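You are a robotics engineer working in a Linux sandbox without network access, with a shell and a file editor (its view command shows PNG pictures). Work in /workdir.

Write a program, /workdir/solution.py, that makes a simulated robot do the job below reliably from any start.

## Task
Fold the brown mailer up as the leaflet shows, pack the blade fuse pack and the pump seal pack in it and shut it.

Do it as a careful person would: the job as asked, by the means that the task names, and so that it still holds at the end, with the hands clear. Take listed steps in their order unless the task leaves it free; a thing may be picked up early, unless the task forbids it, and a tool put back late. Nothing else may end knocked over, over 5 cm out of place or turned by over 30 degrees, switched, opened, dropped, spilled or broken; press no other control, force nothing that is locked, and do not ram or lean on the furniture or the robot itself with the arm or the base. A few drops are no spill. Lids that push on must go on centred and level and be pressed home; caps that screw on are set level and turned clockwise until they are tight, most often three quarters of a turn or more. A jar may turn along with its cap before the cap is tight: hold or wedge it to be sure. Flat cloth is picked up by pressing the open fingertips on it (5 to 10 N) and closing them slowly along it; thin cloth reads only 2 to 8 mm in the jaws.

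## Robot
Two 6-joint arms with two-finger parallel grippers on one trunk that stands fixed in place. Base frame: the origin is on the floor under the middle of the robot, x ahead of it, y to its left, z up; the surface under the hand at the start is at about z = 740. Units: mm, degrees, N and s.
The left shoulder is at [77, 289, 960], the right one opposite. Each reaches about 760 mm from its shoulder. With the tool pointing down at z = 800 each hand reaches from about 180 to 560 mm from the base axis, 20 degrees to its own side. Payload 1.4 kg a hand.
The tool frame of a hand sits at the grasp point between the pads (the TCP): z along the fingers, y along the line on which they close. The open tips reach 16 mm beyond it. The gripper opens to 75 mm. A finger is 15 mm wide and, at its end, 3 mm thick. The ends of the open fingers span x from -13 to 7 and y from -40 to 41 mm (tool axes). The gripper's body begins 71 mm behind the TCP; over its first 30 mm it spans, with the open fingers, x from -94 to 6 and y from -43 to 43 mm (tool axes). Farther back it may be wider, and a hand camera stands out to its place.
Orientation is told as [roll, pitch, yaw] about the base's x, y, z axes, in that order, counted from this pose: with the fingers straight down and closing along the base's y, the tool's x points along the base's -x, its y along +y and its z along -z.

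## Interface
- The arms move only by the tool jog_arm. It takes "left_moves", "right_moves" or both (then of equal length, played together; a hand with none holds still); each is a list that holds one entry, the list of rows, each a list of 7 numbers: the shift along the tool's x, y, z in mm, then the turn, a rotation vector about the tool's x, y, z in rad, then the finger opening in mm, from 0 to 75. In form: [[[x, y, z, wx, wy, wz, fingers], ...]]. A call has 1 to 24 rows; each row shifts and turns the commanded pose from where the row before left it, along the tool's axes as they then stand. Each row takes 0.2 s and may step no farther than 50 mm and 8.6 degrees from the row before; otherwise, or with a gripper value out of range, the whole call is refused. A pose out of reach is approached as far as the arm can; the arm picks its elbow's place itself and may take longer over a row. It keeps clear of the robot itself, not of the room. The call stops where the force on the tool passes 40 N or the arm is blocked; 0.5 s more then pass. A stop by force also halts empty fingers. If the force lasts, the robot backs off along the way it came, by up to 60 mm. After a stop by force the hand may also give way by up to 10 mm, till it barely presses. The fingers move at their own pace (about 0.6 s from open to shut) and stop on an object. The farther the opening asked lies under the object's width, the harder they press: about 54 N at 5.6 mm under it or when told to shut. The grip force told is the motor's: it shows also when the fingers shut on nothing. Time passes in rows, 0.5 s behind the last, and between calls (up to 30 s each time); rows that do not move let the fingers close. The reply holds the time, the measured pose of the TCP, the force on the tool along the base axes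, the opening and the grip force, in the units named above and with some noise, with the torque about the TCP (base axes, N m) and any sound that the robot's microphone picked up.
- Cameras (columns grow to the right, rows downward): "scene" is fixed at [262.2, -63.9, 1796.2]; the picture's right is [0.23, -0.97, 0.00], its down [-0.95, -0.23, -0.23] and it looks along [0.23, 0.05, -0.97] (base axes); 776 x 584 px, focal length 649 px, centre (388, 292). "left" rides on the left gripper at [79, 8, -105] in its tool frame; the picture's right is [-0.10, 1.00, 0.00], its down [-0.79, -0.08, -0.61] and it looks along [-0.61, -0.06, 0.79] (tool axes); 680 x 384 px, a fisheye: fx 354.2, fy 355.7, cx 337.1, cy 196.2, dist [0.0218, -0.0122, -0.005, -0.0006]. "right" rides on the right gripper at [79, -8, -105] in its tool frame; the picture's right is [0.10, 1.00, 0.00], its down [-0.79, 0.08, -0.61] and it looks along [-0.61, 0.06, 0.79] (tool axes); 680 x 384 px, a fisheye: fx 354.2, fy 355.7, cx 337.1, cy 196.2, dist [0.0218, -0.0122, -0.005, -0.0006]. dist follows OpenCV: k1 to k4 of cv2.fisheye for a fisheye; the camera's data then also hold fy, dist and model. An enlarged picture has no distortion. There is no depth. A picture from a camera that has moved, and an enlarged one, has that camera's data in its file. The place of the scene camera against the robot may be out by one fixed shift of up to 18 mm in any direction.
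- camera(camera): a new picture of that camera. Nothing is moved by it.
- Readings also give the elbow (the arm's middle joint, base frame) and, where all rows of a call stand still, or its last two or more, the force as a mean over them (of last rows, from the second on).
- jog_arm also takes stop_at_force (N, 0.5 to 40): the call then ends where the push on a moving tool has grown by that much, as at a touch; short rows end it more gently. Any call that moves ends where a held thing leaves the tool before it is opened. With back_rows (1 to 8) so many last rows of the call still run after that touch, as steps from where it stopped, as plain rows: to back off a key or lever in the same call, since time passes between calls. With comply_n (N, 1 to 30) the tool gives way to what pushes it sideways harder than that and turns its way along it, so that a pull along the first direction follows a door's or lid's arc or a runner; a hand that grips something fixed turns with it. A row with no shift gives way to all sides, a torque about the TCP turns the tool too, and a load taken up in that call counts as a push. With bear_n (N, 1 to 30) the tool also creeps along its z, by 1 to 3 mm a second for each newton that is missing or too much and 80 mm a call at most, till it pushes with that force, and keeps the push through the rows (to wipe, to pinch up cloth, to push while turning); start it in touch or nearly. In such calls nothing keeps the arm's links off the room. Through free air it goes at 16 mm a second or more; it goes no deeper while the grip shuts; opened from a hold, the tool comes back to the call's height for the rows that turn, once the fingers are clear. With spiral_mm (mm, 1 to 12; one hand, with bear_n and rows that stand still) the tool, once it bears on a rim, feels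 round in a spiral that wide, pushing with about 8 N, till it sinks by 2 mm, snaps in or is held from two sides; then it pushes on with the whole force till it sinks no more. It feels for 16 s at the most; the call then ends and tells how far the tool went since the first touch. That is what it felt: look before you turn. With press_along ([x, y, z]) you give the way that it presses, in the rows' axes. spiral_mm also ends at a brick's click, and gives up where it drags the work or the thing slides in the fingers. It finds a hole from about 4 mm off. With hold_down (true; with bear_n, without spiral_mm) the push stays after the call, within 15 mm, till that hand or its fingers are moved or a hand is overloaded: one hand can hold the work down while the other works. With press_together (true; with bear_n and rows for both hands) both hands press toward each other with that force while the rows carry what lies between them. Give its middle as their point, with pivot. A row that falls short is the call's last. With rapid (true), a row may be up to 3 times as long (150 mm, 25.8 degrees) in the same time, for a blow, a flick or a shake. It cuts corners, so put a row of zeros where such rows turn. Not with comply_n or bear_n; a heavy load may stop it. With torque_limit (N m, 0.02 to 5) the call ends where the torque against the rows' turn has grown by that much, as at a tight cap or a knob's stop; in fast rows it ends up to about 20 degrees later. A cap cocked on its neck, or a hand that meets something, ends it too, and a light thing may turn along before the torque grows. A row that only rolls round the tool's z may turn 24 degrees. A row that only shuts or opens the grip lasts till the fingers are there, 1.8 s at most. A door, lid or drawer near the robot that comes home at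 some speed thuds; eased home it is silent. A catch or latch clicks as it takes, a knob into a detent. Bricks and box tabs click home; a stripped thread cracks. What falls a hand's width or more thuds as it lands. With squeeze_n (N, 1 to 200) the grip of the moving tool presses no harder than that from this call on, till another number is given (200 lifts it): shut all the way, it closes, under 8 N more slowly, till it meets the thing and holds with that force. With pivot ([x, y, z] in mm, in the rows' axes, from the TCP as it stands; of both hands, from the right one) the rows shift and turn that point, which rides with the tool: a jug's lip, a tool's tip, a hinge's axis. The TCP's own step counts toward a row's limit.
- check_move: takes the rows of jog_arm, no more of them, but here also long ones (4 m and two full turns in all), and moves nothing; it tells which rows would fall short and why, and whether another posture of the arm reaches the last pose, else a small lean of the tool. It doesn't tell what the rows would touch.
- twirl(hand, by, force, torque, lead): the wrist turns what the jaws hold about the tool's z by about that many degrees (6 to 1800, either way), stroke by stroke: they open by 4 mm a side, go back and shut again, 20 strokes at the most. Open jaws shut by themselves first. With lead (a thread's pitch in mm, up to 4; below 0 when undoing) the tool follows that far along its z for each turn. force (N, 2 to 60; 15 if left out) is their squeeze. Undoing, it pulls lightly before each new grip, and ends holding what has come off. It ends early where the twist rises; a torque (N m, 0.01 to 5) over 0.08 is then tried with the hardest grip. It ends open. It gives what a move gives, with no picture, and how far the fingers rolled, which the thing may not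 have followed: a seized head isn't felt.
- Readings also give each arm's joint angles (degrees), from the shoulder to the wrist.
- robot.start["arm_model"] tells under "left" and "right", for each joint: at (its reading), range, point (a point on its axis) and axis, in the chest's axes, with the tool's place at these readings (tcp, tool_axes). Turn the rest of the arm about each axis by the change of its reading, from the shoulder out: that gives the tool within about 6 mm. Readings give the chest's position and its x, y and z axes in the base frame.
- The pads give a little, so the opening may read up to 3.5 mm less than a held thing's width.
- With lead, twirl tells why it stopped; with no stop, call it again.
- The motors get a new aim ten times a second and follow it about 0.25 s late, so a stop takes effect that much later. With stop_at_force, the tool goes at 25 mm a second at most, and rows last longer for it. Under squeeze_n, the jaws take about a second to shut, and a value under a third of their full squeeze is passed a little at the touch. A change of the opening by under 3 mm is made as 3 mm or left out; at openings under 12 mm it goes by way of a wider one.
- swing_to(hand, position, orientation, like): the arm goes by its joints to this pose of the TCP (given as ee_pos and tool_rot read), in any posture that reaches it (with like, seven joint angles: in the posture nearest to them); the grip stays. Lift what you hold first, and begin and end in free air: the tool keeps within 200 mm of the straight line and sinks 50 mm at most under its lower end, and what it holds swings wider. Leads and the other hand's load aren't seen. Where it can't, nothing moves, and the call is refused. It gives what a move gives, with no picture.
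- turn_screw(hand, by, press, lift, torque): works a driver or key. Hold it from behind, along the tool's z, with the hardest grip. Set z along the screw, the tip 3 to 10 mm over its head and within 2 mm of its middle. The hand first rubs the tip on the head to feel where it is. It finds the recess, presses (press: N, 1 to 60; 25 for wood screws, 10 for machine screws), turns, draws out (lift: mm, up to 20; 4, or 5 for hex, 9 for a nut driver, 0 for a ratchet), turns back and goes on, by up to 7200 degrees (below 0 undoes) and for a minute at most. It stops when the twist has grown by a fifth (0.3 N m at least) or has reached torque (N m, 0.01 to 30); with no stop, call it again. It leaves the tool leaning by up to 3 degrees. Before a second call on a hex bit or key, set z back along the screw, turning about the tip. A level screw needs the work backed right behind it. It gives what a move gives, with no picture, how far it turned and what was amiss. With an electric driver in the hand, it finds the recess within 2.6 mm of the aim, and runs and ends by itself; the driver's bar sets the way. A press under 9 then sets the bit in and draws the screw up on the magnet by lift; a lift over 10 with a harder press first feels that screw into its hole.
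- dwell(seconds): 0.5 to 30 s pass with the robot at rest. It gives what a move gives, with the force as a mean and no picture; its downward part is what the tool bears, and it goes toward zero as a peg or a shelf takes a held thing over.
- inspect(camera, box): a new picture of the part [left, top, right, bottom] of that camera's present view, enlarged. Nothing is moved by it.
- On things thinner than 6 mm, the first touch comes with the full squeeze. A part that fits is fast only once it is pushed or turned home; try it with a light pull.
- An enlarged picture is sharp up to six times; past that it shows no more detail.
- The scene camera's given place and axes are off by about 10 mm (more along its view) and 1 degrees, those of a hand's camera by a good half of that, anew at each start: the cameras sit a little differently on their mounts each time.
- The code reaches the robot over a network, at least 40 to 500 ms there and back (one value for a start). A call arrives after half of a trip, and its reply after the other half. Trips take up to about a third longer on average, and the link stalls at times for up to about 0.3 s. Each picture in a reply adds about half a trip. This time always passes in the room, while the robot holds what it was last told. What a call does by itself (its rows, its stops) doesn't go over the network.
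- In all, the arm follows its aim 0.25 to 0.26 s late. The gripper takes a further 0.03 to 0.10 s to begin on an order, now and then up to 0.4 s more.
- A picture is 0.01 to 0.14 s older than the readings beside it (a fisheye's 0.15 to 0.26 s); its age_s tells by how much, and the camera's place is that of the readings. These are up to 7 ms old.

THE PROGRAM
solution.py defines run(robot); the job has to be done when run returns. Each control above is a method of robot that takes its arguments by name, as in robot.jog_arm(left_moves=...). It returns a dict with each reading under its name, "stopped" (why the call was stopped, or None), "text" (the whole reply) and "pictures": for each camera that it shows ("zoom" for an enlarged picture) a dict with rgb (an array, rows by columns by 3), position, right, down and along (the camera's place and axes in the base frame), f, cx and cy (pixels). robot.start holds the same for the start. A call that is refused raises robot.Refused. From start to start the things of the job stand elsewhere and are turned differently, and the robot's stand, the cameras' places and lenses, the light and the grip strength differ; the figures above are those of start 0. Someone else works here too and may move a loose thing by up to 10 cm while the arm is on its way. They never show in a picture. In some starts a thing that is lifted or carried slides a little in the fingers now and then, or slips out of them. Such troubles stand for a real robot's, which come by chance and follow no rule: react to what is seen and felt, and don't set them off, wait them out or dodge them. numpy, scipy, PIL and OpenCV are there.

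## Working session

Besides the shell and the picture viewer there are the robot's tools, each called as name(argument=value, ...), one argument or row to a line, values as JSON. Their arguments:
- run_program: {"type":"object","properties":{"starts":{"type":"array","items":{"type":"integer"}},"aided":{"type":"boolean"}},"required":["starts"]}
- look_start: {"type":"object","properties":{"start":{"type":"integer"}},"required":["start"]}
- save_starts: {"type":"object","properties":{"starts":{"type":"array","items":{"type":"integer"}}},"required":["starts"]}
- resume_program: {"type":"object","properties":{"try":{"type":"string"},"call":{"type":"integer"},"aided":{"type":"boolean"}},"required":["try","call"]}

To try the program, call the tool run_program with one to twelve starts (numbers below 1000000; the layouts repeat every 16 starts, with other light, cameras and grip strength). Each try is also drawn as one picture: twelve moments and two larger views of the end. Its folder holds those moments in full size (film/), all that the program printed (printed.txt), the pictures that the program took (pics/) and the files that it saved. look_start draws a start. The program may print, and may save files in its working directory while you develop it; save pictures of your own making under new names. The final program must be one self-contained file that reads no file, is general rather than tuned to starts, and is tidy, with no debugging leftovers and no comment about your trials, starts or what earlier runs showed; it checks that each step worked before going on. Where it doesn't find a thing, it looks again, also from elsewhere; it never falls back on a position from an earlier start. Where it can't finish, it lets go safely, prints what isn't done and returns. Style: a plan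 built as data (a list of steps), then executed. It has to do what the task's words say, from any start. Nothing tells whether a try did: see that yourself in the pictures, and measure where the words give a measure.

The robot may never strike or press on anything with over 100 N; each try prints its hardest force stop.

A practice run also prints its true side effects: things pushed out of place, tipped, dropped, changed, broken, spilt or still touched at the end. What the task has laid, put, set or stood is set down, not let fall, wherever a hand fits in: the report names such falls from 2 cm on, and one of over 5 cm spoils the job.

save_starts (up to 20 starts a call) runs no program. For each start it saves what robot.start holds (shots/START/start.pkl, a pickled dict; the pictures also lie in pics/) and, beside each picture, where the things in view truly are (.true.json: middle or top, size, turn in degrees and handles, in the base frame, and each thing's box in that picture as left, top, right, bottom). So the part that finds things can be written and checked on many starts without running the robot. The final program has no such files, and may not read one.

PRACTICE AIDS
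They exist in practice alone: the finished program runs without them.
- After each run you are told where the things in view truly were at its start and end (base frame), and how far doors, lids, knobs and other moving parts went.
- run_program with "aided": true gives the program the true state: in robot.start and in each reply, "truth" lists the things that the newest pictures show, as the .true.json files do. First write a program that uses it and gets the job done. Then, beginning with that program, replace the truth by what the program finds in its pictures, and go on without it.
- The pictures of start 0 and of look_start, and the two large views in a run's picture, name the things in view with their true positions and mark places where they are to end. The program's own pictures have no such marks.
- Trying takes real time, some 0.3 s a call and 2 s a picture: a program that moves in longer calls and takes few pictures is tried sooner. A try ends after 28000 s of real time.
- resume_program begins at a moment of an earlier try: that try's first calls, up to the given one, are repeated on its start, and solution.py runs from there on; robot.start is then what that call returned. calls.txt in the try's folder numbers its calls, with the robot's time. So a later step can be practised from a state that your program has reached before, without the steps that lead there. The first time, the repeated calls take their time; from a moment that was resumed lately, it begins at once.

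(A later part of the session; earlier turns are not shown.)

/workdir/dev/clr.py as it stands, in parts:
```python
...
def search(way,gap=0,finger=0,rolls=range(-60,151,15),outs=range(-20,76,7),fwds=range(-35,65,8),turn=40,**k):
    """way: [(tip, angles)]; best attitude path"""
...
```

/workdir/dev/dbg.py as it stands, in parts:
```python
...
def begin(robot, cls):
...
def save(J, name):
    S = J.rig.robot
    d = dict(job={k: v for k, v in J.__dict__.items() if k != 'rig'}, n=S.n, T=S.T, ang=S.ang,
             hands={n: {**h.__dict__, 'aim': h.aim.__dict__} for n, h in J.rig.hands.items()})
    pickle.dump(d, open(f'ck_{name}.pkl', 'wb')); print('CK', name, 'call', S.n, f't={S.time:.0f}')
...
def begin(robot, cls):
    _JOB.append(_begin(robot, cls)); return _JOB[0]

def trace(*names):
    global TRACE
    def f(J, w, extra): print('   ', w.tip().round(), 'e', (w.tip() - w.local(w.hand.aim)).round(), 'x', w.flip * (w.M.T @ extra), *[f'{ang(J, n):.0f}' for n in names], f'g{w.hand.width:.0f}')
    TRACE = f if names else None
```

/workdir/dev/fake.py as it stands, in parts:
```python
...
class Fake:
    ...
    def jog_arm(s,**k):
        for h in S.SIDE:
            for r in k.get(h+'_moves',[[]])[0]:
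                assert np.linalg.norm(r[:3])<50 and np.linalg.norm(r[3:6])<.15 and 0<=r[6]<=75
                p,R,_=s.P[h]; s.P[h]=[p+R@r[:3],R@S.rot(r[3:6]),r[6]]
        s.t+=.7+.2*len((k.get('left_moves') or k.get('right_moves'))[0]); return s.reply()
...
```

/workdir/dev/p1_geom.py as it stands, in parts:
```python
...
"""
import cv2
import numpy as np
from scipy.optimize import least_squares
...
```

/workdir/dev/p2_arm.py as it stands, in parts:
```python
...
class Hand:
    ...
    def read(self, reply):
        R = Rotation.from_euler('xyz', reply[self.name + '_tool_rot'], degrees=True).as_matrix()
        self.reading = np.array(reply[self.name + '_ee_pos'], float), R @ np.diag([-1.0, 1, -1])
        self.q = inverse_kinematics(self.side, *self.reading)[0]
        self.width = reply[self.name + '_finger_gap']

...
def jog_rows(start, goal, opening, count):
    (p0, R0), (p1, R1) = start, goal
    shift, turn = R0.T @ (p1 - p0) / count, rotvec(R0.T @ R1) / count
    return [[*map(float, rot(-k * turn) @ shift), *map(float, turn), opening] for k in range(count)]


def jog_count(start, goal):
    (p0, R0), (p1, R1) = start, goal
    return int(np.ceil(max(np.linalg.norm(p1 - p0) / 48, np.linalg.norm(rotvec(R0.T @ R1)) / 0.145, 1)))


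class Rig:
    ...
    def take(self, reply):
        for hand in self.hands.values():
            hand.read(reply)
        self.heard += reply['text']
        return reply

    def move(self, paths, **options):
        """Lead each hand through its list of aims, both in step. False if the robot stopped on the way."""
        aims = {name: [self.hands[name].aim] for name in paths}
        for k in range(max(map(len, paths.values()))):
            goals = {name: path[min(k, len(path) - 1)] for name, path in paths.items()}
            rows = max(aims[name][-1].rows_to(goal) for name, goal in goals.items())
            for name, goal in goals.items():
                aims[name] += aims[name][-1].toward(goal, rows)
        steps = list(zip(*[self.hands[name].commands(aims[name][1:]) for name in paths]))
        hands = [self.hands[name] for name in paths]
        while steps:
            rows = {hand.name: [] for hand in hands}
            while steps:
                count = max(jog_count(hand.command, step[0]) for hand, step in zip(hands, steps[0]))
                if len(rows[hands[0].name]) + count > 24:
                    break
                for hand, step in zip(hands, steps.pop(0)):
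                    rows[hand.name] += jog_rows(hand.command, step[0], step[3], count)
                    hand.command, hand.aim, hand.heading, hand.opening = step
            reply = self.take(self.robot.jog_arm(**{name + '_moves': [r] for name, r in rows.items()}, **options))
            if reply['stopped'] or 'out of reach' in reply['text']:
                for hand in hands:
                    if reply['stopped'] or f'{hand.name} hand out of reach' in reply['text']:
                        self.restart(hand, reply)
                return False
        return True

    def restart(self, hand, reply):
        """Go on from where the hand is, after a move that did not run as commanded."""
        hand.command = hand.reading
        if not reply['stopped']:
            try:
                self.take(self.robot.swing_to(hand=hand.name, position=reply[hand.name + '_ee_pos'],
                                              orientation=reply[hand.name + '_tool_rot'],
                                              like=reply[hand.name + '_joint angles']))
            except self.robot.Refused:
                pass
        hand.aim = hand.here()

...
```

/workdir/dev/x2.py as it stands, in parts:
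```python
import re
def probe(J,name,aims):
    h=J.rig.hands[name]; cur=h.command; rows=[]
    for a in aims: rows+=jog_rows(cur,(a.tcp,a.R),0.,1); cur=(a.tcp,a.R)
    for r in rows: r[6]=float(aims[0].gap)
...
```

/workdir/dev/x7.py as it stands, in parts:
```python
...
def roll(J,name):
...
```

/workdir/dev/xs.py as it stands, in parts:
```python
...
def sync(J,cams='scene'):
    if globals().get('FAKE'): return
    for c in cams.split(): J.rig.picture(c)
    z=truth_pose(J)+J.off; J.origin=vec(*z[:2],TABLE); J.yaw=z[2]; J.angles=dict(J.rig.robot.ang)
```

```bash
cd /workdir/dev; cat dbg.py xs.py mk.sh x7.py
```

```text
# ======================= development only
import pickle, base64, sys
np.set_printoptions(precision=1, suppress=True, linewidth=200)
TN = {'front wall': 'front', 'back wall': 'back', 'tuck flap': 'tuck', 'lid': 'lid'}
for _n in SIDE:
    TN.update({f'{_n} front ear': f'{_n} front ear', f'{_n} back ear': f'{_n} back ear', f'{_n} outer wall': f'{_n} outer',
               f'{_n} wall top': f'{_n} top', f'{_n} inner wall': f'{_n} inner', f'{_n} lid wing': f'{_n} wing'})
def short(n): return {'front': 'F', 'back': 'B', 'lid': 'lid', 'tuck': 'tk'}.get(n) or (('e' + n.split()[1][0].upper()) if 'ear' in n else n.split()[1][0]) + n[0].upper()
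class Spy:
    def __init__(s, robot, n=0):
        s._r, s.n, s.start, s.Refused, s.T, s.ang, s.seen = robot, n, robot.start, robot.Refused, {}, {}, []
        s.upd(robot.start)
    def upd(s, r):
        s.time = r.get('time', getattr(s, 'time', 0))
        if r.get('truth') is not None:
            s.seen = []
            for t in r['truth']:
                s.T[t['name']] = t
                if 'now' in t and t['name'][13:] in TN: s.ang[TN[t['name'][13:]]] = t['now']; s.seen.append(TN[t['name'][13:]])
    def __getattr__(s, k):
        f = getattr(s._r, k)
        def g(**a):
            r = f(**a); s.n += 1; s.upd(r)
            if k != 'camera' and k != 'inspect':
                for l in r['text'].split('\n'):
                    if l and not l.startswith(('time', 'left_', 'right_', 'chest', 'left joints', 'right joints', 'stops so far')): print(f'  >>#{s.n}', l[:170])
            return r
        return g
def gripper_cloud(gap):
    P = []; L = []
    for z in (16, 12, 8, 4, 0, -5, -10, -15, -21, -28, -35, -42, -50, -56):
        t = np.interp(-z, [-16, 0, 15, 28, 42, 56], [2, 5, 9, 16, 26, 26]); x0 = np.interp(-z, [-16, 25, 40, 50], [-5, -43, -62, -94])
        for x in np.linspace(x0, 6.5, int((6.5 - x0) / 7) + 2):
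            for s in (-1, 1):
                for y in (0, t): P.append([x, s * (gap / 2 + y), z]); L.append('tip' if z > -1 else 'finger')
    def box(x0, x1, y0, y1, z0, z1, name):
        for x in np.linspace(x0, x1, int((x1 - x0) / 11) + 2):
            for y in np.linspace(y0, y1, int((y1 - y0) / 11) + 2):
                for z in np.linspace(z0, z1, int((z1 - z0) / 11) + 2):
                    if x in (x0, x1) or y in (y0, y1) or z in (z0, z1): P.append([x, y, z]); L.append(name)
    box(-94, 6, -43, 43, -85, -56, 'body'); box(77, 97, -12, 12, -125, -98, 'cam'); box(-15, 77, -5, 5, -127, -117, 'stalk')
    for z in np.linspace(-200, -85, 10):
        for a in np.arange(0, 360, 24): P.append([-44 + 31 * cos(a), 31 * sin(a), z]); L.append('wrist')
    return np.array(P), np.array(L)
_CL = {}
def cloud(aim):
    g = int(round(aim.gap / 3) * 3)
    if g not in _CL: _CL[g] = gripper_cloud(g)
    return aim.tcp + _CL[g][0] @ aim.R.T, _CL[g][1]
def check_aims(rig, paths):
    from scipy.spatial import cKDTree
    worst = {}
    def note(k, v, txt):
        if k not in worst or v < worst[k][0]: worst[k] = (v, txt)
    def cmd(n, a):
        q = inverse_kinematics(SIDE[n], a.tcp, a.R)[0]; p, R = forward_kinematics(SIDE[n], q + levers(SIDE[n], q, a.point) @ a.push / STIFFNESS)[:2]
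        return Aim(p + R @ vec(1, 0, 16), R, a.gap)
    for k in range(max(map(len, paths.values()))):
        A = {n: (paths[n][min(k, len(paths[n]) - 1)] if n in paths else rig.hands[n].aim) for n in SIDE}
        for tag, B in (('', A), ('cmd', {n: cmd(n, a) for n, a in A.items()})):
            C = {n: cloud(a) for n, a in B.items()}
            for n in paths:
                a = B[n]; q, m = inverse_kinematics(SIDE[n], a.tcp, a.R); P, L = C[n]
                if m < 3 or not 12 < q[4] < 165: note(n + ' ik', m, f'{tag} wp{k} q={q}')
                h = np.maximum(P[:, 0] - 163, P[:, 2] - 865); i = h.argmin()
                if h[i] < 6: note(n + ' chest', h[i], f'{tag} wp{k} {L[i]}')
                h = np.where(L == 'tip', 99, P[:, 2] - TABLE - (L != 'finger') * 4); i = h.argmin()
                if h[i] < 1 and not tag: note(n + ' table', h[i], f'wp{k} {L[i]}')
            d, j = cKDTree(C['left'][0]).query(C['right'][0]); d = d - 22 * (np.isin(C['right'][1], ('cam', 'stalk')) | np.isin(C['left'][1][j], ('cam', 'stalk'))); i = d.argmin()
            if d[i] < 14: note('hands', d[i], f"{tag} wp{k} R {C['right'][1][i]} L {C['left'][1][j[i]]}")
    for k, (v, txt) in worst.items(): print(f'  !! {sys._getframe(3).f_code.co_name}:{sys._getframe(3).f_lineno} {k} {v:.0f} {txt}')
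_move = Rig.move
def _checked(s, paths, **o):
    check_aims(s, paths); return _move(s, paths, **o)
Rig.move = _checked
def begin(robot, cls):
    if STATE is None:
        J = cls(Spy(robot)); return J
    d = pickle.loads(base64.b64decode(STATE)); J = cls.__new__(cls); J.__dict__.update(d['job'])
    J.rig = Rig.__new__(Rig); J.rig.heard = ''; J.rig.robot = Spy(robot, d['n']); J.rig.hands = {}
    S = J.rig.robot; S.T = {**d['T'], **S.T}; S.ang = {**d['ang'], **S.ang}
    for n, v in d['hands'].items():
        h = J.rig.hands[n] = Hand.__new__(Hand); h.__dict__.update(v); h.aim = Aim(**v['aim'])
    return J
def save(J, name):
    S = J.rig.robot
    d = dict(job={k: v for k, v in J.__dict__.items() if k != 'rig'}, n=S.n, T=S.T, ang=S.ang,
             hands={n: {**h.__dict__, 'aim': h.aim.__dict__} for n, h in J.rig.hands.items()})
    pickle.dump(d, open(f'ck_{name}.pkl', 'wb')); print('CK', name, 'call', S.n, f't={S.time:.0f}')
def true_frame(J):
    m = J.rig.robot.T['brown mailer']; J.origin, J.yaw = vec(*m['centre'][:2], TABLE), m['yaw']
_LAST = {}
def st(J, tag, hands='', pic=''):
    S = J.rig.robot; seen = set(S.seen)
    for c in pic.split(): J.rig.picture(c); seen |= set(S.seen)
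    m = S.T.get('brown mailer'); out = ''
    for n in hands.split():
        w = J.way(n); out += f' {n[0]}{w.tip()} e{w.tip() - w.local(w.hand.aim)} f{w.force()} g{w.hand.width:.0f}'
    a = ' '.join(f"{short(n)}={S.ang[n]:.0f}" for n in PANELS if n in seen and abs(S.ang[n] - _LAST.get(n, 0)) > 1.5); _LAST.update({n: S.ang[n] for n in seen if abs(S.ang[n] - _LAST.get(n, 0)) > 1.5})
    M = '' if not m else f"M {m['centre'][0]:.0f} {m['centre'][1]:.0f} {m['yaw']:.0f}" + (f" tilt{m['tilt']}" if m['tilt'] else '')
    print(f'#{S.n} {tag} | {a} | {M} |{out}')
def ang(J, n): return J.rig.robot.ang.get(n, 0)
_LOG = []
_picture = Rig.picture
def _logged(s, camera):
    p = _picture(s, camera); S = s.robot; J = _JOB[0] if _JOB else None
    if camera != 'scene' and J is not None and not globals().get('FAKE'):
        d = dict(cam=camera, n=S.n, png=cv2.imencode('.png', p['rgb'])[1], meta={k: v for k, v in p.items() if k != 'rgb'}, pose=s.hands[camera].camera(), origin=J.origin, yaw=J.yaw,
                 ang=dict(S.ang), seen=list(S.seen), T=dict(S.T), off=getattr(J, 'off', None), hands={n: (h.pose(), h.width) for n, h in s.hands.items()}, belief=dict(J.angles))
        pickle.dump(d, open(f'view_{S.n:03d}_{camera}.pkl', 'wb'))
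    return p
Rig.picture = _logged
_JOB = []
_begin = begin
def begin(robot, cls):
    _JOB.append(_begin(robot, cls)); return _JOB[0]

def trace(*names):
    global TRACE
    def f(J, w, extra): print('   ', w.tip().round(), 'e', (w.tip() - w.local(w.hand.aim)).round(), 'x', w.flip * (w.M.T @ extra), *[f'{ang(J, n):.0f}' for n in names], f'g{w.hand.width:.0f}')
    TRACE = f if names else None
EDGE={0:225,1:200,2:265,3:295,4:165,5:275,6:170,7:335,8:250,9:265,10:175,11:145,12:230,13:180,14:145,15:225}
ST=[(402,-40),(437,-188),(451,-157),(467,-24),(360,-90),(414,-7),(321,-76),(473,-67),(468,72),(486,45),(333,-35),(297,18),(423,-52),(287,-42),(311,-129),(413,-31)]
def setup(J):
    true_frame(J); k=np.argmin(np.linalg.norm(np.array(ST)-J.origin[:2],axis=1)); J.survey(); m=J.rig.robot.T['brown mailer']; off=J.origin-vec(*m['centre'][:2],TABLE)
    J.drag(vec(max(365,EDGE[k]+60),0,TABLE)+off*vec(1,0,0),-90); st(J,'dragged','','left')
    if not globals().get('FAKE'): true_frame(J); J.origin+=off
    J.survey(); J.rig.picture('scene'); J.off=np.r_[J.origin[:2],J.yaw]-truth_pose(J); print(J.origin,J.yaw,J.off); save(J,'cal')
def truth_pose(J):
    T=J.rig.robot.T; m=T['brown mailer']; P=[((0,0),m['centre'][:2])]
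    for n,p in (('front wall',(0,-56.5)),('back wall',(0,56.5)),('left outer wall',(-98.3,0)),('right outer wall',(98.3,0))):
        if TN[n] in J.rig.robot.seen: P.append((p,T['brown mailer '+n]['pivot'][:2]))
    f=least_squares(lambda z:np.r_[np.ravel([z[:2]+rotz(z[2])[:2,:2]@a-b for a,b in P]),z[2]-m['yaw']],np.r_[m['centre'][:2],m['yaw']]); return f.x
def sync(J,cams='scene'):
    if globals().get('FAKE'): return
    for c in cams.split(): J.rig.picture(c)
    z=truth_pose(J)+J.off; J.origin=vec(*z[:2],TABLE); J.yaw=z[2]; J.angles=dict(J.rig.robot.ang)
#!/bin/bash
# mk.sh experiment.py [checkpoint.pkl]
cd /workdir; cat dev/p[0-9]_*.py dev/dbg.py dev/xs.py > solution.py
if [ -n "$2" ]; then echo "STATE='$(base64 -w0 $2)'" >> solution.py; else echo "STATE=None" >> solution.py; fi
cat $1 >> solution.py; python3 -m py_compile solution.py
EAR_LEANS={'back':((0,75,150),((60,52,-16),(-12,55,13),(-41,47,38))),'back2':((0,75,150),((-35,29,-17),(-58,36,4),(-62,33,30))),'front':((0,75,150),((105,33,18),(115,51,4),(70,51,-3)))}
def ear(J,name,wall,kind,top=153,hold=20):
    W=J.way(name); s=-1 if wall=='front' else 1; t=84; out=vec(1,0,0); r=36
    inward=vec(0,-s*sin(t),cos(t)); hinge=vec(95,56.5*s,1.35)+13*vec(0,s*cos(t),sin(t))
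    lean=lambda a:[np.interp(a+10,EAR_LEANS[kind][0],c) for c in np.array(EAR_LEANS[kind][1]).T]
    start=hinge+r*out-inward*19
    J.run(W.to(start+((85,-5,65) if s>0 else (10,15,85)),lean(-10),0,0,NONE,FAST).to(start+((32,0,18) if s>0 else (5,-4,55))).to(start,pace=STEADY))
    for a in np.linspace(0,top,10): W.arc(hinge,out,r,[a-10],1.2*min(1,a/25),0.2,40,lean,inward)
    J.follow(W.to()); trace(); st(J,wall+' top',name,name); J.rig.wait(hold)
    for a in (130,110,90,70): W.arc(hinge,out,r,[a-10],max(0,(a-90)/60),0,40,lean,inward)
    J.run(W.to(by=(25,0,15),pace=FAST).to(by=(45,0,55))); st(J,'free','',name+' scene')
def ears(J):
    for name in ('right','left'):
        H=J.way(OTHER[name]); J.run(H.to((200,0,90),(90,43,0),64,0,NONE,FAST),J.way(name).to((220,20,120),(-10,35,0),0,0,NONE,FAST)); J.press(H,(180,0),(90,43,0),24,gap=64)
        ear(J,name,'back','back2'); J.run(J.way(name).to((200,-20,120),(80,40,0))); ear(J,name,'front','front'); J.release(H)
    save(J,'E')
def upright(J,name):
    W=J.way(name); back=vec(0,1,0); hinge=vec(112,63,1.35); lean=lambda a:(max(0,(90-a)*.9),60,0)
    start=hinge+135*vec(0,cos(52),sin(52))
    J.run(W.to(start+(90,0,20),lean(55),0,0,NONE,FAST).to(start,pace=STEADY))
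    W.arc(hinge,back,135,(65,78),0.2,0,STEADY,lean).arc(hinge,back,135,(88,93),0.5,0,STEADY,lean); trace('back','lid',f'{name} wing'); J.follow(W,0.8); st(J,'B up','',name)
    J.run(W.arc(hinge,back,135,[78],0,0,STEADY,lean).to(by=(90,0,20),pace=FAST))
    hinge=vec(60,-60,1.35); out=vec(0,-1,0); start=hinge+50*vec(0,-cos(60),sin(60))
    J.run(W.to((180,-60,150),(90,25,5)).to(start+(0,0,60)).to(start,pace=STEADY)); trace('front')
    J.follow(W.arc(hinge,out,50,[75],0.4,0,STEADY).arc(hinge,out,50,(86,92),1.3,0,STEADY)); st(J,'F up','',name)
    J.run(W.arc(hinge,out,50,[70],0,0,STEADY).to(by=(0,0,60),pace=FAST).to((200,-30,130)))
def side(J,name):
    W=J.way(name); out=vec(1,0,0); N=[f'{name} {k}' for k in('outer','top','inner','front ear','back ear')]
    J.run(W.to((235,-6,90),(0,8,0),50,-1,NONE,FAST))
    edge=vec(229.7,-6,0)
    p=J.hook(W,edge,out,(0,8,0),50,-1); c=vec(98.3,p[1],p[2]); r=p[0]-98.3
    for a in (0,1,2.5,6): J.run(W.arc(c,out,r,[a],0.04*a,3,15))
    st(J,'first',name); J.run(W.arc(c,out,r,[3],0,3).to(by=(9,0,0),push=NONE)); print([round(ang(J,n),1) for n in N[:3]])
    p=J.hook(W,edge,out,(0,15,0),50,-1,height=10); c=vec(98.3,p[1],p[2]); r=p[0]-98.3; st(J,'hooked',name,name)
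    for a in (0,1.5): J.run(W.arc(c,out,r,[a],0.04*a,3.5,15))
    J.run(W.arc(c,out,r,[3],0.1,3.5,15,lambda a:(0,42,0)))
    for a,d in((12,0),(24,3),(36,8),(48,13),(58,16)): W.arc(c,out,r-d,[a],0.85*min(1,a/22),3.5*(1-a/60),30)
    J.run(W); st(J,'58',name,name)
    J.run(W.arc(c,out,r-14,(45,33,22),0.2,0,STEADY).to(by=(36,0,-5),push=NONE)); st(J,'rest',name,name+' scene')
    if ang(J,N[0])<3 and not globals().get('FAKE'): return
    save(J,'R'); roll(J,name)
def roll(J,name):
    W=J.way(name); out=vec(1,0,0); N=[f'{name} {k}' for k in('outer','top','inner','front ear','back ear')]; v=-19; f=20
    J.run(W.to((250,v,25),(0,48,f),0,0,NONE,FAST).to((235,v,14),pace=STEADY).to((208,v,14)))
    base=vec(98.3,v,1.35)
    J.run(W.arc(base,out,110,[20],0.2,0,STEADY).arc(base,out,110,(35,50),0.5,0,STEADY).to(gap=75,finger=1).to().to())
    trace(*N); J.follow(W.arc(base,out,110,(62,76,88),0.8,0,STEADY)); st(J,'up',name,name+' scene')
    for th,o,gap in((15,41,75),(33,34,75),(52,26,75),(72,18,75),(90,12,75),(105,8,64),(120,4,54),(137,2,43),(155,0,31),(170,0,21)):
        push=2.2*vec(-cos(th),0,-sin(th)); push[0]=min(push[0],-.5); c=95-5*np.clip((th-70)/30,0,1)
        W.to((c-46*sin(th),v,64+46*cos(th)),(0,o,f),gap,1,push,40)
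        if th in(90,120):
            if not J.follow(W): st(J,'blocked',name,name); return
            st(J,f'{th}',name,name+' scene')
    if not J.follow(W): st(J,'blocked',name,name); return
    st(J,'down',name,name)
    W.to(finger=0); J.run(W.to((95,v,19),gap=0,push=NONE).to().to().to().to(),squeeze_n=25); st(J,'pinched',name,name+' scene')
    J.run(W.to(gap=36).to().to().to(by=UP*80,pace=STEADY),squeeze_n=200); st(J,'free','',name+' scene')
def run(robot):
    J=begin(robot,Bench); sync(J); side(J,'right'); save(J,'S')
```

```bash
cd /workdir/dev; cat x3.py; echo ------; cat x5.py; echo -----; cat clr.py; echo ----; cat fake.py; cat ../runs/041_start14/printed.txt | tail -40
```

```text
def stageA(J):
    H,W=J.way('left'),J.way('right'); out=vec(0,-1,0); hinge=vec(45,56.5,1.35)
    J.run(W.to((110,-100,120),(90,15,10),60,1,NONE,FAST))
    J.press(H,(45,102),(90,35,-12),24)
    p=J.hook(W,vec(45,-119.5,0),out,(90,0,8)); st(J,'hooked','right left','right'); c=vec(p[0],56.5,p[2]); r=56.5-p[1]
    J.run(W.arc(c,out,r,[0],0.7,3.5,10)); J.run(W.arc(c,out,r,(2,5,10,15,20,25,30,35,40),0.7,3.5,25)); st(J,'lift1','right')
    J.run(W.arc(c,out,r,(30,20,12),0.5,2,STEADY).to(by=(0,-14,0),push=NONE)); st(J,'rest','right')
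    J.run(W.to((45,-128,5),pace=STEADY)); st(J,'low','right')
    J.run(W.to((45,-119,5),push=(0,2.5,0),pace=SLOW)); st(J,'engaged','right','right')
    lean=lambda a:(90,15,8)
    for a,rr in ((10,175),(25,173),(45,169),(65,166),(85,164),(100,163)):
        W.arc(hinge,out,rr,[a-np.degrees(12*cos(min(a,90))/rr)],1.2,2.5*cos(min(a,90)),80)
    J.run(W); st(J,'lift2','right left')
    J.run(W.arc(hinge,out,150,[100],1.2,1,SLOW)); J.rig.wait(8); st(J,'deep','right','right')
    J.run(W.arc(hinge,out,150,[90,80,72],0.5,0,STEADY)); J.run(W.to(gap=0,push=NONE).to().to().to()); st(J,'pinched','right')
    crease=lambda a: hinge+113*vec(0,-cos(a),sin(a))
    def wall(a,b): return W.to(crease(a)+37*vec(0,-cos(b),sin(b)),(90,0,90-b),finger=0,pace=STEADY)
    J.run(wall(55,85)); st(J,'55','right'); J.run(H.to(H.tip(),push=-UP*2).to(by=(0,0,8),push=NONE,pace=SLOW).to((200,60,110),(90,35,0),pace=FAST))
    for a in (40,25,10,0): wall(a,90)
    J.run(W.to(push=(0,0,-2))); st(J,'down','right')
    wall(0,105); J.run(wall(0,115)); J.rig.wait(3); st(J,'115','right'); J.run(wall(0,80)); J.run(W.to(gap=40,push=NONE).to().to().to(by=UP*70,pace=STEADY)); st(J,'free','','right left scene')
def run(robot):
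    J=begin(robot,Bench)
    if not STATE: setup(J)
    stageA(J); save(J,'A')
------
def stageB(J,top=150,hold=20):
    H,W=J.way('left'),J.way('right'); back=vec(0,1,0); hinge=vec(100,56.5,1.35); b=J.angles.get('back',48)
    J.run(W.to(by=(60,-10,60),pace=FAST).to((210,0,150),(30,55,0),0,0),H.to((190,0,90),(90,43,0),64,0,NONE,FAST))
    J.press(H,(180,0),(90,43,0),24,gap=64)
    lean=lambda a:(max(0,(90-a)*.9),60,0)
    a=b-14; start=hinge+135*vec(0,cos(a),sin(a))
    J.run(W.to(start+(100,0,20),lean(b)).to(start,pace=STEADY)); st(J,'behind','right left','right')
    off=vec(0,7,0)
    for a in np.arange(b-5,top+.1,(top-b+5)/10):
        W.arc(hinge+off+(0,0,3*(a>110)),back,135,[a],1.4*np.clip((a-b+10)/60,0,1),0,STEADY,lean)
        if abs(a-95)<6: J.run(W); st(J,'mid','right','right')
    J.run(W); st(J,'top','right left','right'); J.rig.wait(hold); st(J,'held','right')
    for a in (130,110,90,70): W.arc(hinge+off,back,135,[a],max(0,(a-90)/60),0,STEADY,lean)
    J.run(W.to(by=(100,10,20),pace=FAST)); st(J,'B free','','right')
def stageF(J,top=148,hold=20):
    W=J.way('right'); out=vec(0,-1,0); hinge=vec(-30,-56.5,1.35); f=J.angles.get('front',63); lean=(90,20,5)
    def at(a): return hinge+48*vec(0,-cos(a),sin(a))+1.35*vec(0,-sin(a),-cos(a))+out*15*max(0,cos(a+5))
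    J.run(W.to((190,-60,150),(90,30,5),38,1,NONE,FAST).to(at(f-12)+(0,-6,70),lean).to(at(f-12)+(0,-6,0),pace=STEADY))
    for a in np.linspace(f,top,9):
        W.to(at(a),push=4*np.clip((a-f+10)/60,0,1)*vec(0,sin(a),cos(a)),pace=40)
        if abs(a-105)<5.5: J.run(W); st(J,'mid','right left','right')
    J.run(W); st(J,'top','right left','right'); J.rig.wait(hold); st(J,'held','right')
    for a in (130,110,90,75): W.to(at(a),push=4*max(0,(a-85)/65)*vec(0,sin(a),cos(a)))
    J.run(W.to(by=(0,-6,60),pace=STEADY).to((150,-60,140),pace=FAST)); st(J,'F free','','right')
def run(robot):
    J=begin(robot,Bench); J.off=vec(-9.2,-3.7,-.6); sync(J)
    stageB(J); save(J,'B'); stageF(J); J.release(J.way('left')); st(J,'end','','left scene'); save(J,'F')
-----
"""offline: clearance between gripper and the mailer's panels, attitude search"""
import sys,numpy as np
G={}
for f in ('p1_geom','p2_arm','p3_mailer','p4_vision','p5_base'): exec(open(f'/workdir/dev/{f}.py').read(),globals())
np.set_printoptions(precision=1,suppress=True,linewidth=200)
def _samples():
    S={}
    for n,(_,_,_,o) in PANELS.items():
        o=np.float32(o); P=[]
        for a,b in zip(o,np.roll(o,-1,0)):
            k=int(np.linalg.norm(b-a)/3.5)+1; P+=[a+(b-a)*t/k for t in range(k)]
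        lo,hi=o.min(0),o.max(0); st=7 if n not in('floor','lid','tuck') else 10
        P+=[(x,y) for x in np.arange(lo[0]+4,hi[0],st) for y in np.arange(lo[1]+4,hi[1],st) if cv2.pointPolygonTest(o,(float(x),float(y)),False)>0]
        S[n]=np.c_[np.array(P),np.full(len(P),CARD/2)]
    return S
SAMP=_samples()
def card(angles,skip=()):
    F=panel_frames(angles); N=[n for n in SAMP if n not in skip]
    return np.concatenate([SAMP[n]@F[n][0].T+F[n][1] for n in N]),np.concatenate([[n]*len(SAMP[n]) for n in N])
def sbox(P,lo,hi):
    d=np.maximum(lo-P,P-hi); return np.linalg.norm(np.maximum(d,0),axis=1)+np.minimum(d.max(1),0)
def seg(P,a,b,r):
    t=np.clip((P-a)@(b-a)/((b-a)@(b-a)),0,1); return np.linalg.norm(P-a-t[:,None]*(b-a),axis=1)-r
PARTS=['finger','body','wrist','cam','stalk']
def sdist(P,gap):
    x,y,z=P.T; t=np.interp(-z,[-16,0,15,28,42,56],[2,5,9,16,26,26]); x0=np.interp(-z,[-16,25,40,50],[-5,-43,-62,-94]); a=np.abs(y)-gap/2
    d=np.c_[np.maximum(z-16,-56-z),np.maximum(x-6.5,(x0-x)*.72),np.maximum(-a,(a-t)*.92)]
    f=np.linalg.norm(np.maximum(d,0),axis=1)+np.minimum(d.max(1),0)
    return np.c_[f,sbox(P,vec(-94,-43,-100),vec(6,43,-56)),seg(P,vec(-44,0,-110),vec(-44,0,-175),32),sbox(P,vec(77,-14,-127),vec(97,14,-98)),sbox(P,vec(-15,-5,-127),vec(77,5,-117))]-CARD/2
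def hullpts(gap):
    h=gap/2
    return np.array([(x,s*y,z) for s in(-1,1) for x,y,z in((6.5,h+26,-42),(6.5,h+26,-56),(-62,h+26,-42),(-94,h+26,-50),(6,43,-56),(-94,43,-56),(-94,43,-100),(97,14,-98),(97,14,-127),(77,14,-98),(-44,32,-170),(-76,0,-170),(-12,0,-170))],float)
def clearance(P,L,tip,lean,gap=0,finger=0,side=1,near=10,cone=.25,cap=12,x0=365):
    """score (>=1 is ample), text"""
    R=attitude(side,*lean); tip=vec(side,1,1)*tip; tcp=tip-R@vec(1,finger*side*gap/2,16)
    Q=(P-tcp)@R; rho=np.min([np.linalg.norm(Q-vec(1,s*gap/2,16),axis=1) for s in(-1,1)],0); m=(rho>near)&(rho<260)
    D=sdist(Q[m],gap); s=D.min(1)/np.minimum(cap,cone*rho[m]); i=s.argmin()
    tb=(tcp+hullpts(gap)@R.T)[:,2].min()-3
    if tb/cap<s[i]: return tb/cap,f'table {tb:.0f}'
    return s[i],f'{PARTS[D[i].argmin()]}-{L[m][i]} {D[i].min():.1f}@{rho[m][i]:.0f}'
def reach(tip,lean,gap=0,finger=0,push=(0,0,0),xs=(365,395),side=1):
    M=rotz(-90); out=99
    for x in xs:
        a=Aim(vec(x,0,TABLE)+M@(vec(side,1,1)*tip),M@attitude(side,*lean),gap,finger*side); out=min(out,a.margin(side))
    return out
def search(way,gap=0,finger=0,rolls=range(-60,151,15),outs=range(-20,76,7),fwds=range(-35,65,8),turn=40,**k):
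    """way: [(tip, angles)]; best attitude path"""
    A=[(r,o,f) for r in rolls for o in outs for f in fwds]; RR=np.array([attitude(1,*a) for a in A]); S=[]
    for tip,ang in way:
        P,L=card(ang); keep=(P[:,0]>-20)&(P[:,2]>3); P,L=P[keep],L[keep]; s=[]
        for a in A:
            m=reach(tip,a,gap,finger); s.append(min(m/8,clearance(P,L,tip,a,gap,finger,**k)[0],1.2) if m>2 else -9)
        S.append(np.array(s))
    T=np.degrees(np.arccos(np.clip((np.einsum('aij,bij->ab',RR,RR)-1)/2,-1,1)))
    cost=lambda s:np.exp(-3*np.maximum(s,-3))
    C=cost(S[0]); back=[]
    for s in S[1:]:
        X=C[None]+(T/turn)**2*.3; back.append(X.argmin(1)); C=X.min(1)+cost(s)
    i=C.argmin(); path=[i]
    for b in back[::-1]: i=b[i]; path.append(i)
    for (tip,ang),i in zip(way,path[::-1]):
        P,L=card(ang); keep=P[:,2]>3; c=clearance(P[keep],L[keep],tip,A[i],gap,finger,**k); print(np.array(tip),A[i],f'{c[0]:.2f}',c[1],f'ik{reach(tip,A[i],gap,finger):.0f}')
def show(tip,ang,lean,gap=0,finger=0,tag='',**k):
    P,L=card(ang); keep=P[:,2]>3; c=clearance(P[keep],L[keep],np.array(tip,float),lean,gap,finger,**k); print(tag,np.array(tip,float),np.array(lean,float),f'{c[0]:.2f}',c[1],f'ik{reach(np.array(tip,float),lean,gap,finger):.0f}')
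def refine(way,keys,leans,gap=0,finger=0,iters=400,ik=10,seed=0,**k):
    """way: [(t, tip, angles)], attitudes linear between keys"""
    C=[]
    for t,tip,ang in way:
        P,L=card(ang); keep=(P[:,2]>3)&(np.linalg.norm(P-tip,axis=1)<230); C.append((P[keep],L[keep]))
    at=lambda z,t:[np.interp(t,keys,c) for c in z.T]
    def cost(z):
        s=[min(reach(tip,at(z,t),gap,finger)/ik,clearance(P,L,tip,at(z,t),gap,finger,**k)[0]) for (t,tip,_),(P,L) in zip(way,C)]
        return np.exp(-4*np.maximum(s,-5)).sum()+2e-5*(np.diff(z,axis=0)**2).sum()
    rs=np.random.RandomState(seed); z=np.array(leans,float); c=cost(z)
    for i in range(iters):
        y=np.round(z+rs.randn(*z.shape)*(rs.rand(*z.shape)<.35)*vec(10,4,4)*(1.2-i/iters)); d=cost(y)
        if d<c: z,c=y,d
    print(keys,z.astype(int).tolist(),round(c,3))
    for t,tip,ang in way: show(tip,ang,at(z,t),gap,finger,tag=t,**k)
----
"""kinematic dry run of solution.py: python3 dev/fake.py [start]"""
import sys,pickle,json,numpy as np,os
sys.path.insert(0,'/workdir'); os.makedirs('/tmp/fake',exist_ok=True); os.chdir('/tmp/fake')
import solution as S
from scipy.spatial.transform import Rotation as Rot
class Fake:
    class Refused(Exception): pass
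    def __init__(s,n):
        s.start=pickle.load(open(f'/workdir/shots/{n}/start.pkl','rb')); s.start['truth']=json.load(open([f'/workdir/shots/{n}/pics/'+f for f in os.listdir(f'/workdir/shots/{n}/pics') if 'scene' in f and 'true' in f][0]))['things']
        s.P={h:[np.array(s.start[h+'_ee_pos']),Rot.from_euler('xyz',s.start[h+'_tool_rot'],degrees=True).as_matrix()@np.diag([-1.,1,-1]),75] for h in S.SIDE}; s.t=0
        if S.STATE:
            d=pickle.loads(S.base64.b64decode(S.STATE)); s.start['truth']=None
            for h in S.SIDE: s.P[h]=[*d['hands'][h]['command'],d['hands'][h]['opening']]
    def reply(s):
        r=dict(text='',stopped=None,time=s.t)
        for h,(p,R,g) in s.P.items():
            r[h+'_ee_pos']=p; r[h+'_tool_rot']=Rot.from_matrix(R@np.diag([-1.,1,-1])).as_euler('xyz',degrees=True); r[h+'_finger_gap']=g
        return r
    def jog_arm(s,**k):
        for h in S.SIDE:
            for r in k.get(h+'_moves',[[]])[0]:
                assert np.linalg.norm(r[:3])<50 and np.linalg.norm(r[3:6])<.15 and 0<=r[6]<=75
                p,R,_=s.P[h]; s.P[h]=[p+R@r[:3],R@S.rot(r[3:6]),r[6]]
        s.t+=.7+.2*len((k.get('left_moves') or k.get('right_moves'))[0]); return s.reply()
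    def dwell(s,seconds): s.t+=seconds; return s.reply()
    def camera(s,camera): return dict(pictures={camera:dict(s.start['pictures'][camera])})
S.FAKE=True
_here=S.Hand.here
def here(self,finger=0): return self.aim.by_finger(finger) if hasattr(self,"aim") else _here(self,finger)
S.Hand.here=here
S.Bench.survey_=S.Bench.survey
if not os.environ.get('SURVEY'): S.Bench.survey=lambda s:None
else: S.calibrate=lambda h,v,t,o,y:(o,y,0); S.fit_flat=lambda p,a,b:(a,b,100); S.finger_tips=lambda i,c:np.zeros((c,2))
S.run(Fake(int(sys.argv[1]) if sys.argv[1:] else 12))
#240 first | F=85 B=81 lid=7 eFL=92 eBL=82 eFR=89 eBR=89 oR=4 tR=3 iR=2 | M 365 -24 -92 | r[227.7  -5.7  15.3] e[0.8 0.4 0.8] f[-3.2 -0.  -1.2] g50
[0.7, 1.1, 1.2]
#245 hooked | oR=1 | M 365 -24 -92 | r[227.1  -5.8   0.7] e[0. 0. 0.] f[-5.8 -0.  -2.7] g50
#250 58 | oR=52 tR=8 iR=8 | M 365 -23 -92 | r[158.3  -5.6  98.7] e[0.2 0.2 2.3] f[-1.9  0.1 -1.7] g50
#253 rest | oR=23 tR=1 iR=1 | M 365 -23 -92 | r[241.8  -5.5  39.1] e[1.  0.3 0.4] f[-1.2 -0.4 -2.1] g49
CK R call 253 t=600
    [150. -21. 100.] e [ 0. -2.  1.] x [-0.   0.2 -0.1] 61 5 4 89 89 g75
    [126. -21. 110.] e [ 1. -2.  2.] x [-0.1  0.3 -0.3] 75 5 4 89 89 g75
    [102. -21. 113.] e [ 0. -2.  2.] x [-0.1  0.4 -0.4] 87 5 4 89 89 g75
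#260 up | oR=87 tR=5 iR=4 | M 365 -23 -92 | r[102.3 -20.5 112.9] e[ 0.2 -1.5  1.6] f[-2.   1.3 -0.4] g75
    [ 80. -18. 116.] e [-3.  1.  7.] x [ 0.3 -0.1 -0.7] 90 14 12 90 90 g75
    [ 67. -18. 108.] e [-3.  1.  5.] x [ 0.6 -0.1 -1.2] 90 28 14 90 90 g75
    [ 56. -19.  94.] e [-3. -0.  1.] x [ 0.8 -0.1 -1.3] 90 47 13 90 90 g75
    [ 52. -20.  76.] e [ 1. -1. -2.] x [ 0.7 -0.  -1.1] 90 65 17 90 90 g75
    [ 51. -20.  60.] e [ 5. -1. -4.] x [ 0.2  0.1 -0.8] 90 69 35 90 90 g75
#267 90 | oR=90 tR=70 iR=35 | M 365 -23 -92 | r[ 51.  -20.4  60.4] e[ 5.4 -1.4 -3.6] f[-0.8  0.1 -3.4] g75
    [ 46. -21.  51.] e [ 0. -2. -1.] x [-0.   0.2  0.1] 90 76 36 90 90 g64
    [ 46. -20.  41.] e [-4. -1.  0.] x [0.3 0.3 0. ] 90 82 40 90 90 g54
#271 120 | B=83 tR=83 iR=40 | M 365 -23 -92 | r[ 46.2 -19.7  41.5] e[-4.  -0.7  0.5] f[-0.3  0.9 -3.4] g54
    [ 57. -19.  32.] e [-2.  0.  2.] x [ 0.2 -0.  -0.2] 90 89 48 90 90 g42
    [ 69. -18.  26.] e [-2.  1.  3.] x [ 0.3 -0.1 -0.5] 90 90 64 90 90 g30
  >>#274 stopped in row 2 (right hand): the held thing left the tool; the commanded pose is now the measured one
#275 blocked | tR=88 iR=77 | M 365 -23 -92 | r[ 89.5 -17.7  24.1] e[0. 0. 0.] f[ 0.2  0.  -1. ] g21
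CK S call 275 t=626
```

```bash
cd /workdir/dev; python3 - <<'E'
s=open('p2_arm.py').read()
old=s[s.index("        while steps:\n            rows = {hand.name"):s.index("    def restart(self")]
new='''        while steps:
            rows, sent = {hand.name: [] for hand in hands}, []
            while steps:
                count = max(jog_count(hand.command, step[0]) for hand, step in zip(hands, steps[0]))
                if len(sent) + count > 24:
                    break
                sent += [steps[0]] * count
                for hand, step in zip(hands, steps.pop(0)):
                    rows[hand.name] += jog_rows(hand.command, step[0], step[3], count)
                    hand.command, hand.aim, hand.heading, hand.opening = step
            reply = self.take(self.robot.jog_arm(**{name + '_moves': [r] for name, r in rows.items()}, **options))
            slipped = re.search(r'row (\\d+).*held thing left', reply['text'])
            if slipped and not carrying:
                steps = sent[int(slipped.group(1)) - 1:] + steps
                for hand in hands:
                    hand.command = hand.reading
            elif reply['stopped'] or 'out of reach' in reply['text']:
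                for hand in hands:
                    if reply['stopped'] or f'{hand.name} hand out of reach' in reply['text']:
                        self.restart(hand, reply)
                return False
        return True

'''
s=s.replace(old,new).replace("def move(self, paths, **options):","def move(self, paths, carrying=False, **options):")
open('p2_arm.py','w').write(s)
s=open('p1_geom.py').read().replace("import cv2\n","import re\n\nimport cv2\n"); open('p1_geom.py','w').write(s)
E
grep -n "stopped" ../runs/041_start14/calls.txt | tail -3; tail -5 ../runs/041_start14/calls.txt
sed -e 's/^def run(robot):/def run_old(robot):/' x7.py > x9.py
cat >> x9.py <<'E'
def run(robot):
    J=begin(robot,Bench); sync(J); trace(); roll(J,'right'); save(J,'S')
E
sed -i "s/trace(\*N); J.follow(W.arc(base,out,110,(62/J.follow(W.arc(base,out,110,(62/" x9.py
cd ..; dev/mk.sh dev/x9.py runs/041_start14/ck_R.pkl && python3 dev/fake.py 14 | grep '!!'
```

```text
271 621.8 s camera
272 623.1 s jog_arm
273 624.3 s jog_arm
274 626.5 s jog_arm
275 626.8 s camera
```

resume_program(
  try="041_start14",
  call=253,
  aided=true,
)

```text
start 14: the program ran to its end; ended at 635 s after 30 calls; force stops 0; side effects: spares box is still touched; picture: runs/042_start14/film.png
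truly, at the start (base frame, mm): brown mailer middle [311.0, -129.0, 741.0], turned -95.0 degrees; blade fuse pack middle [353.0, 301.0, 749.0], turned 80.0 degrees; brown mailer inside top [315.0, -129.0, 743.0], turned -95.0 degrees; pump seal pack middle [346.0, -446.0, 749.0], turned -57.0 degrees; brown mailer right wall top middle [297.0, -293.0, 741.0], turned to 0.0 degrees (shut 90.0, open 0.0); brown mailer right outer wall middle [300.0, -258.0, 741.0], turned to -0.0 degrees (shut 90.0, open 0.0); brown mailer right inner wall middle [295.0, -327.0, 741.0], turned to 0.0 degrees (shut 90.0, open 0.0); brown mailer right front ear middle [215.0, -241.0, 741.0], turned to -0.0 degrees (shut 90.0, open 0.0); brown mailer right back ear middle [387.0, -255.0, 741.0], turned to 0.0 degrees (shut 90.0, open 0.0); brown mailer front wall middle [224.0, -121.0, 741.0], turned to 0.0 degrees (shut 90.0, open 0.0); brown mailer back wall middle [399.0, -136.0, 741.0], turned to -0.0 degrees (shut 90.0, open 0.0); brown mailer right lid wing middle [476.0, -253.0, 741.0], turned to 0.0 degrees (shut 90.0, open 0.0); brown mailer lid middle [485.0, -143.0, 741.0], turned to -0.0 degrees (shut 90.0, open 0.0); brown mailer left front ear middle [235.0, -2.0, 741.0], turned to -0.0 degrees (shut 90.0, open 0.0); brown mailer left outer wall middle [322.0, 1.0, 741.0], turned to -0.0 degrees (shut 90.0, open 0.0); brown mailer left back ear middle [407.0, -16.0, 741.0], turned to 0.0 degrees (shut 90.0, open 0.0)
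truly, at the end (base frame, mm): brown mailer middle [365.0, -24.0, 741.0], turned -92.0 degrees; blade fuse pack middle [353.0, 301.0, 749.0], turned 80.0 degrees; brown mailer inside top [369.0, -24.0, 743.0], turned -92.0 degrees; pump seal pack middle [346.0, -446.0, 749.0], turned -57.0 degrees; brown mailer right inner wall middle [361.0, -133.0, 813.0], turned to 48.5 degrees (shut 90.0, open 0.0); brown mailer left front ear middle [334.0, 71.0, 774.0], turned to 91.9 degrees (shut 90.0, open 0.0); brown mailer back wall middle [426.0, -26.0, 773.0], turned to 82.8 degrees (shut 90.0, open 0.0); brown mailer front wall middle [306.0, -22.0, 773.0], turned to 84.6 degrees (shut 90.0, open 0.0); brown mailer left back ear middle [404.0, 73.0, 775.0], turned to 81.8 degrees (shut 90.0, open 0.0); brown mailer right wall top middle [360.0, -161.0, 794.0], turned to 49.9 degrees (shut 90.0, open 0.0); brown mailer right front ear middle [327.0, -118.0, 774.0], turned to 88.8 degrees (shut 90.0, open 0.0); brown mailer right lid wing middle [426.0, -136.0, 859.0], turned to 1.4 degrees (shut 90.0, open 0.0); brown mailer right outer wall middle [361.0, -142.0, 766.0], turned to 51.5 degrees (shut 90.0, open 0.0); brown mailer left outer wall middle [370.0, 106.0, 742.0], turned to 0.0 degrees (shut 90.0, open 0.0); brown mailer right back ear middle [397.0, -121.0, 775.0], turned to 88.3 degrees (shut 90.0, open 0.0); brown mailer lid middle [431.0, -26.0, 859.0], turned to 6.1 degrees (shut 90.0, open 0.0)
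truly, parts that move: brown mailer right wall top turns from 90 (shut) to 0 (open) degrees: 0 at the start, -0.3 to 90.3 on the way, 49.9 at the end; brown mailer right outer wall turns from 90 (shut) to 0 (open) degrees: -0 at the start, -0 to 90.4 on the way, 51.5 at the end; brown mailer right inner wall turns from 90 (shut) to 0 (open) degrees: 0 at the start, 0 to 90 on the way, 48.5 at the end; brown mailer right front ear turns from 90 (shut) to 0 (open) degrees: -0 at the start, -0 to 90.1 on the way, 88.8 at the end; brown mailer right back ear turns from 90 (shut) to 0 (open) degrees: 0 at the start, 0 to 91.6 on the way, 88.3 at the end; brown mailer front wall turns from 90 (shut) to 0 (open) degrees: 0 at the start, 0 to 84.6 on the way, 84.6 at the end; brown mailer back wall turns from 90 (shut) to 0 (open) degrees: -0 at the start, -0 to 84.1 on the way, 82.8 at the end; brown mailer right lid wing turns from 90 (shut) to 0 (open) degrees: 0 at the start, 0 to 1.4 on the way, 1.4 at the end
#261 up | F=85 B=81 lid=7 eFL=92 eBL=82 eFR=89 eBR=89 oR=87 tR=5 iR=4 | M 365 -23 -92 | r[102.2 -21.2 112.4] e[ 0.1 -2.2  1.1] f[-1.8  1.2 -0.4] g75
#268 90 | oR=90 tR=69 iR=34 | M 365 -23 -92 | r[ 50.4 -20.5  60.5] e[ 4.7 -1.5 -3.5] f[-0.9  0.6 -4.5] g75
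#272 120 | B=83 tR=85 iR=37 | M 365 -23 -92 | r[ 46.9 -20.2  42. ] e[-3.3 -1.2  1. ] f[-0.3  0.9 -3.1] g54
  >>#275 stopped in row 2 (right hand): the held thing left the tool; the commanded pose is now the measured one
#277 down | tR=87 iR=78 | M 365 -23 -92 | r[ 79.8 -17.5  24.4] e[-2.2  1.5  5.7] f[-0.9  1.1 -4.8] g21
#280 pinched | tR=78 iR=90 | M 365 -23 -92 | r[ 91.2 -17.3  24.6] e[-3.8  1.7  5.6] f[ 0.2  0.9 -2.7] g18
#283 free | oR=52 tR=50 iR=48 | M 365 -24 -92 |
CK S call 283 t=634
```

```bash
cd /workdir; tail -14 runs/042_start14/calls.txt; ls runs/042_start14 runs/042_start14/pics; python3 - <<'E'
import pickle,glob,cv2,numpy as np
fs=sorted(glob.glob('runs/042_start14/view_*.pkl'))
ims=[]
for f in fs:
    d=pickle.load(open(f,'rb')); im=cv2.imdecode(d['png'],1)[...,::-1]; ims.append(im); print(f,{k:round(v,1) for k,v in d['ang'].items() if 'right' in k}, d['hands']['right'][1])
cv2.imwrite('/tmp/m.png',np.vstack([np.hstack(ims[-4:-2]),np.hstack(ims[-2:])]))
E
```

```text
270 621.5 s jog_arm
271 621.8 s camera
272 622.2 s camera
273 623.5 s jog_arm
274 624.7 s jog_arm
275 626.7 s jog_arm
276 627.7 s jog_arm
277 627.9 s camera
278 630.1 s jog_arm
279 630.3 s camera
280 630.7 s camera
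281 633.7 s jog_arm
282 634.0 s camera
283 634.4 s camera
runs/042_start14:
calls.txt
ck_S.pkl
film
film.png
pics
printed.txt
solution.py
view_260_right.pkl
view_267_right.pkl
view_271_right.pkl
view_277_right.pkl
view_279_right.pkl
view_282_right.pkl

runs/042_start14/pics:
298_scene.json
298_scene.png
299_scene.json
299_scene.png
305_right.json
305_right.png
306_scene.json
306_scene.png
312_right.json
312_right.png
313_scene.json
313_scene.png
316_right.json
316_right.png
317_scene.json
317_scene.png
322_right.json
322_right.png
324_right.json
324_right.png
325_scene.json
325_scene.png
327_right.json
327_right.png
328_scene.json
328_scene.png
runs/042_start14/view_260_right.pkl {'right top': 5.0, 'right outer': 87.3, 'right inner': 4.3, 'right front ear': 89.1, 'right back ear': 89.0, 'right wing': 1.4} 74.9
runs/042_start14/view_267_right.pkl {'right top': 69.2, 'right outer': 90.3, 'right inner': 34.2, 'right front ear': 89.9, 'right back ear': 89.9, 'right wing': 1.4} 74.9
runs/042_start14/view_271_right.pkl {'right top': 85.1, 'right outer': 89.0, 'right inner': 37.1, 'right front ear': 89.4, 'right back ear': 89.9, 'right wing': 1.4} 54.0
runs/042_start14/view_277_right.pkl {'right top': 87.2, 'right outer': 89.3, 'right inner': 77.6, 'right front ear': 89.4, 'right back ear': 89.4, 'right wing': 1.4} 21.1
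runs/042_start14/view_279_right.pkl {'right top': 78.2, 'right outer': 90.2, 'right inner': 89.8, 'right front ear': 89.7, 'right back ear': 89.7, 'right wing': 1.4} 17.8
runs/042_start14/view_282_right.pkl {'right top': 49.9, 'right outer': 51.5, 'right inner': 48.5, 'right front ear': 88.8, 'right back ear': 88.3, 'right wing': 1.4} 35.5
```

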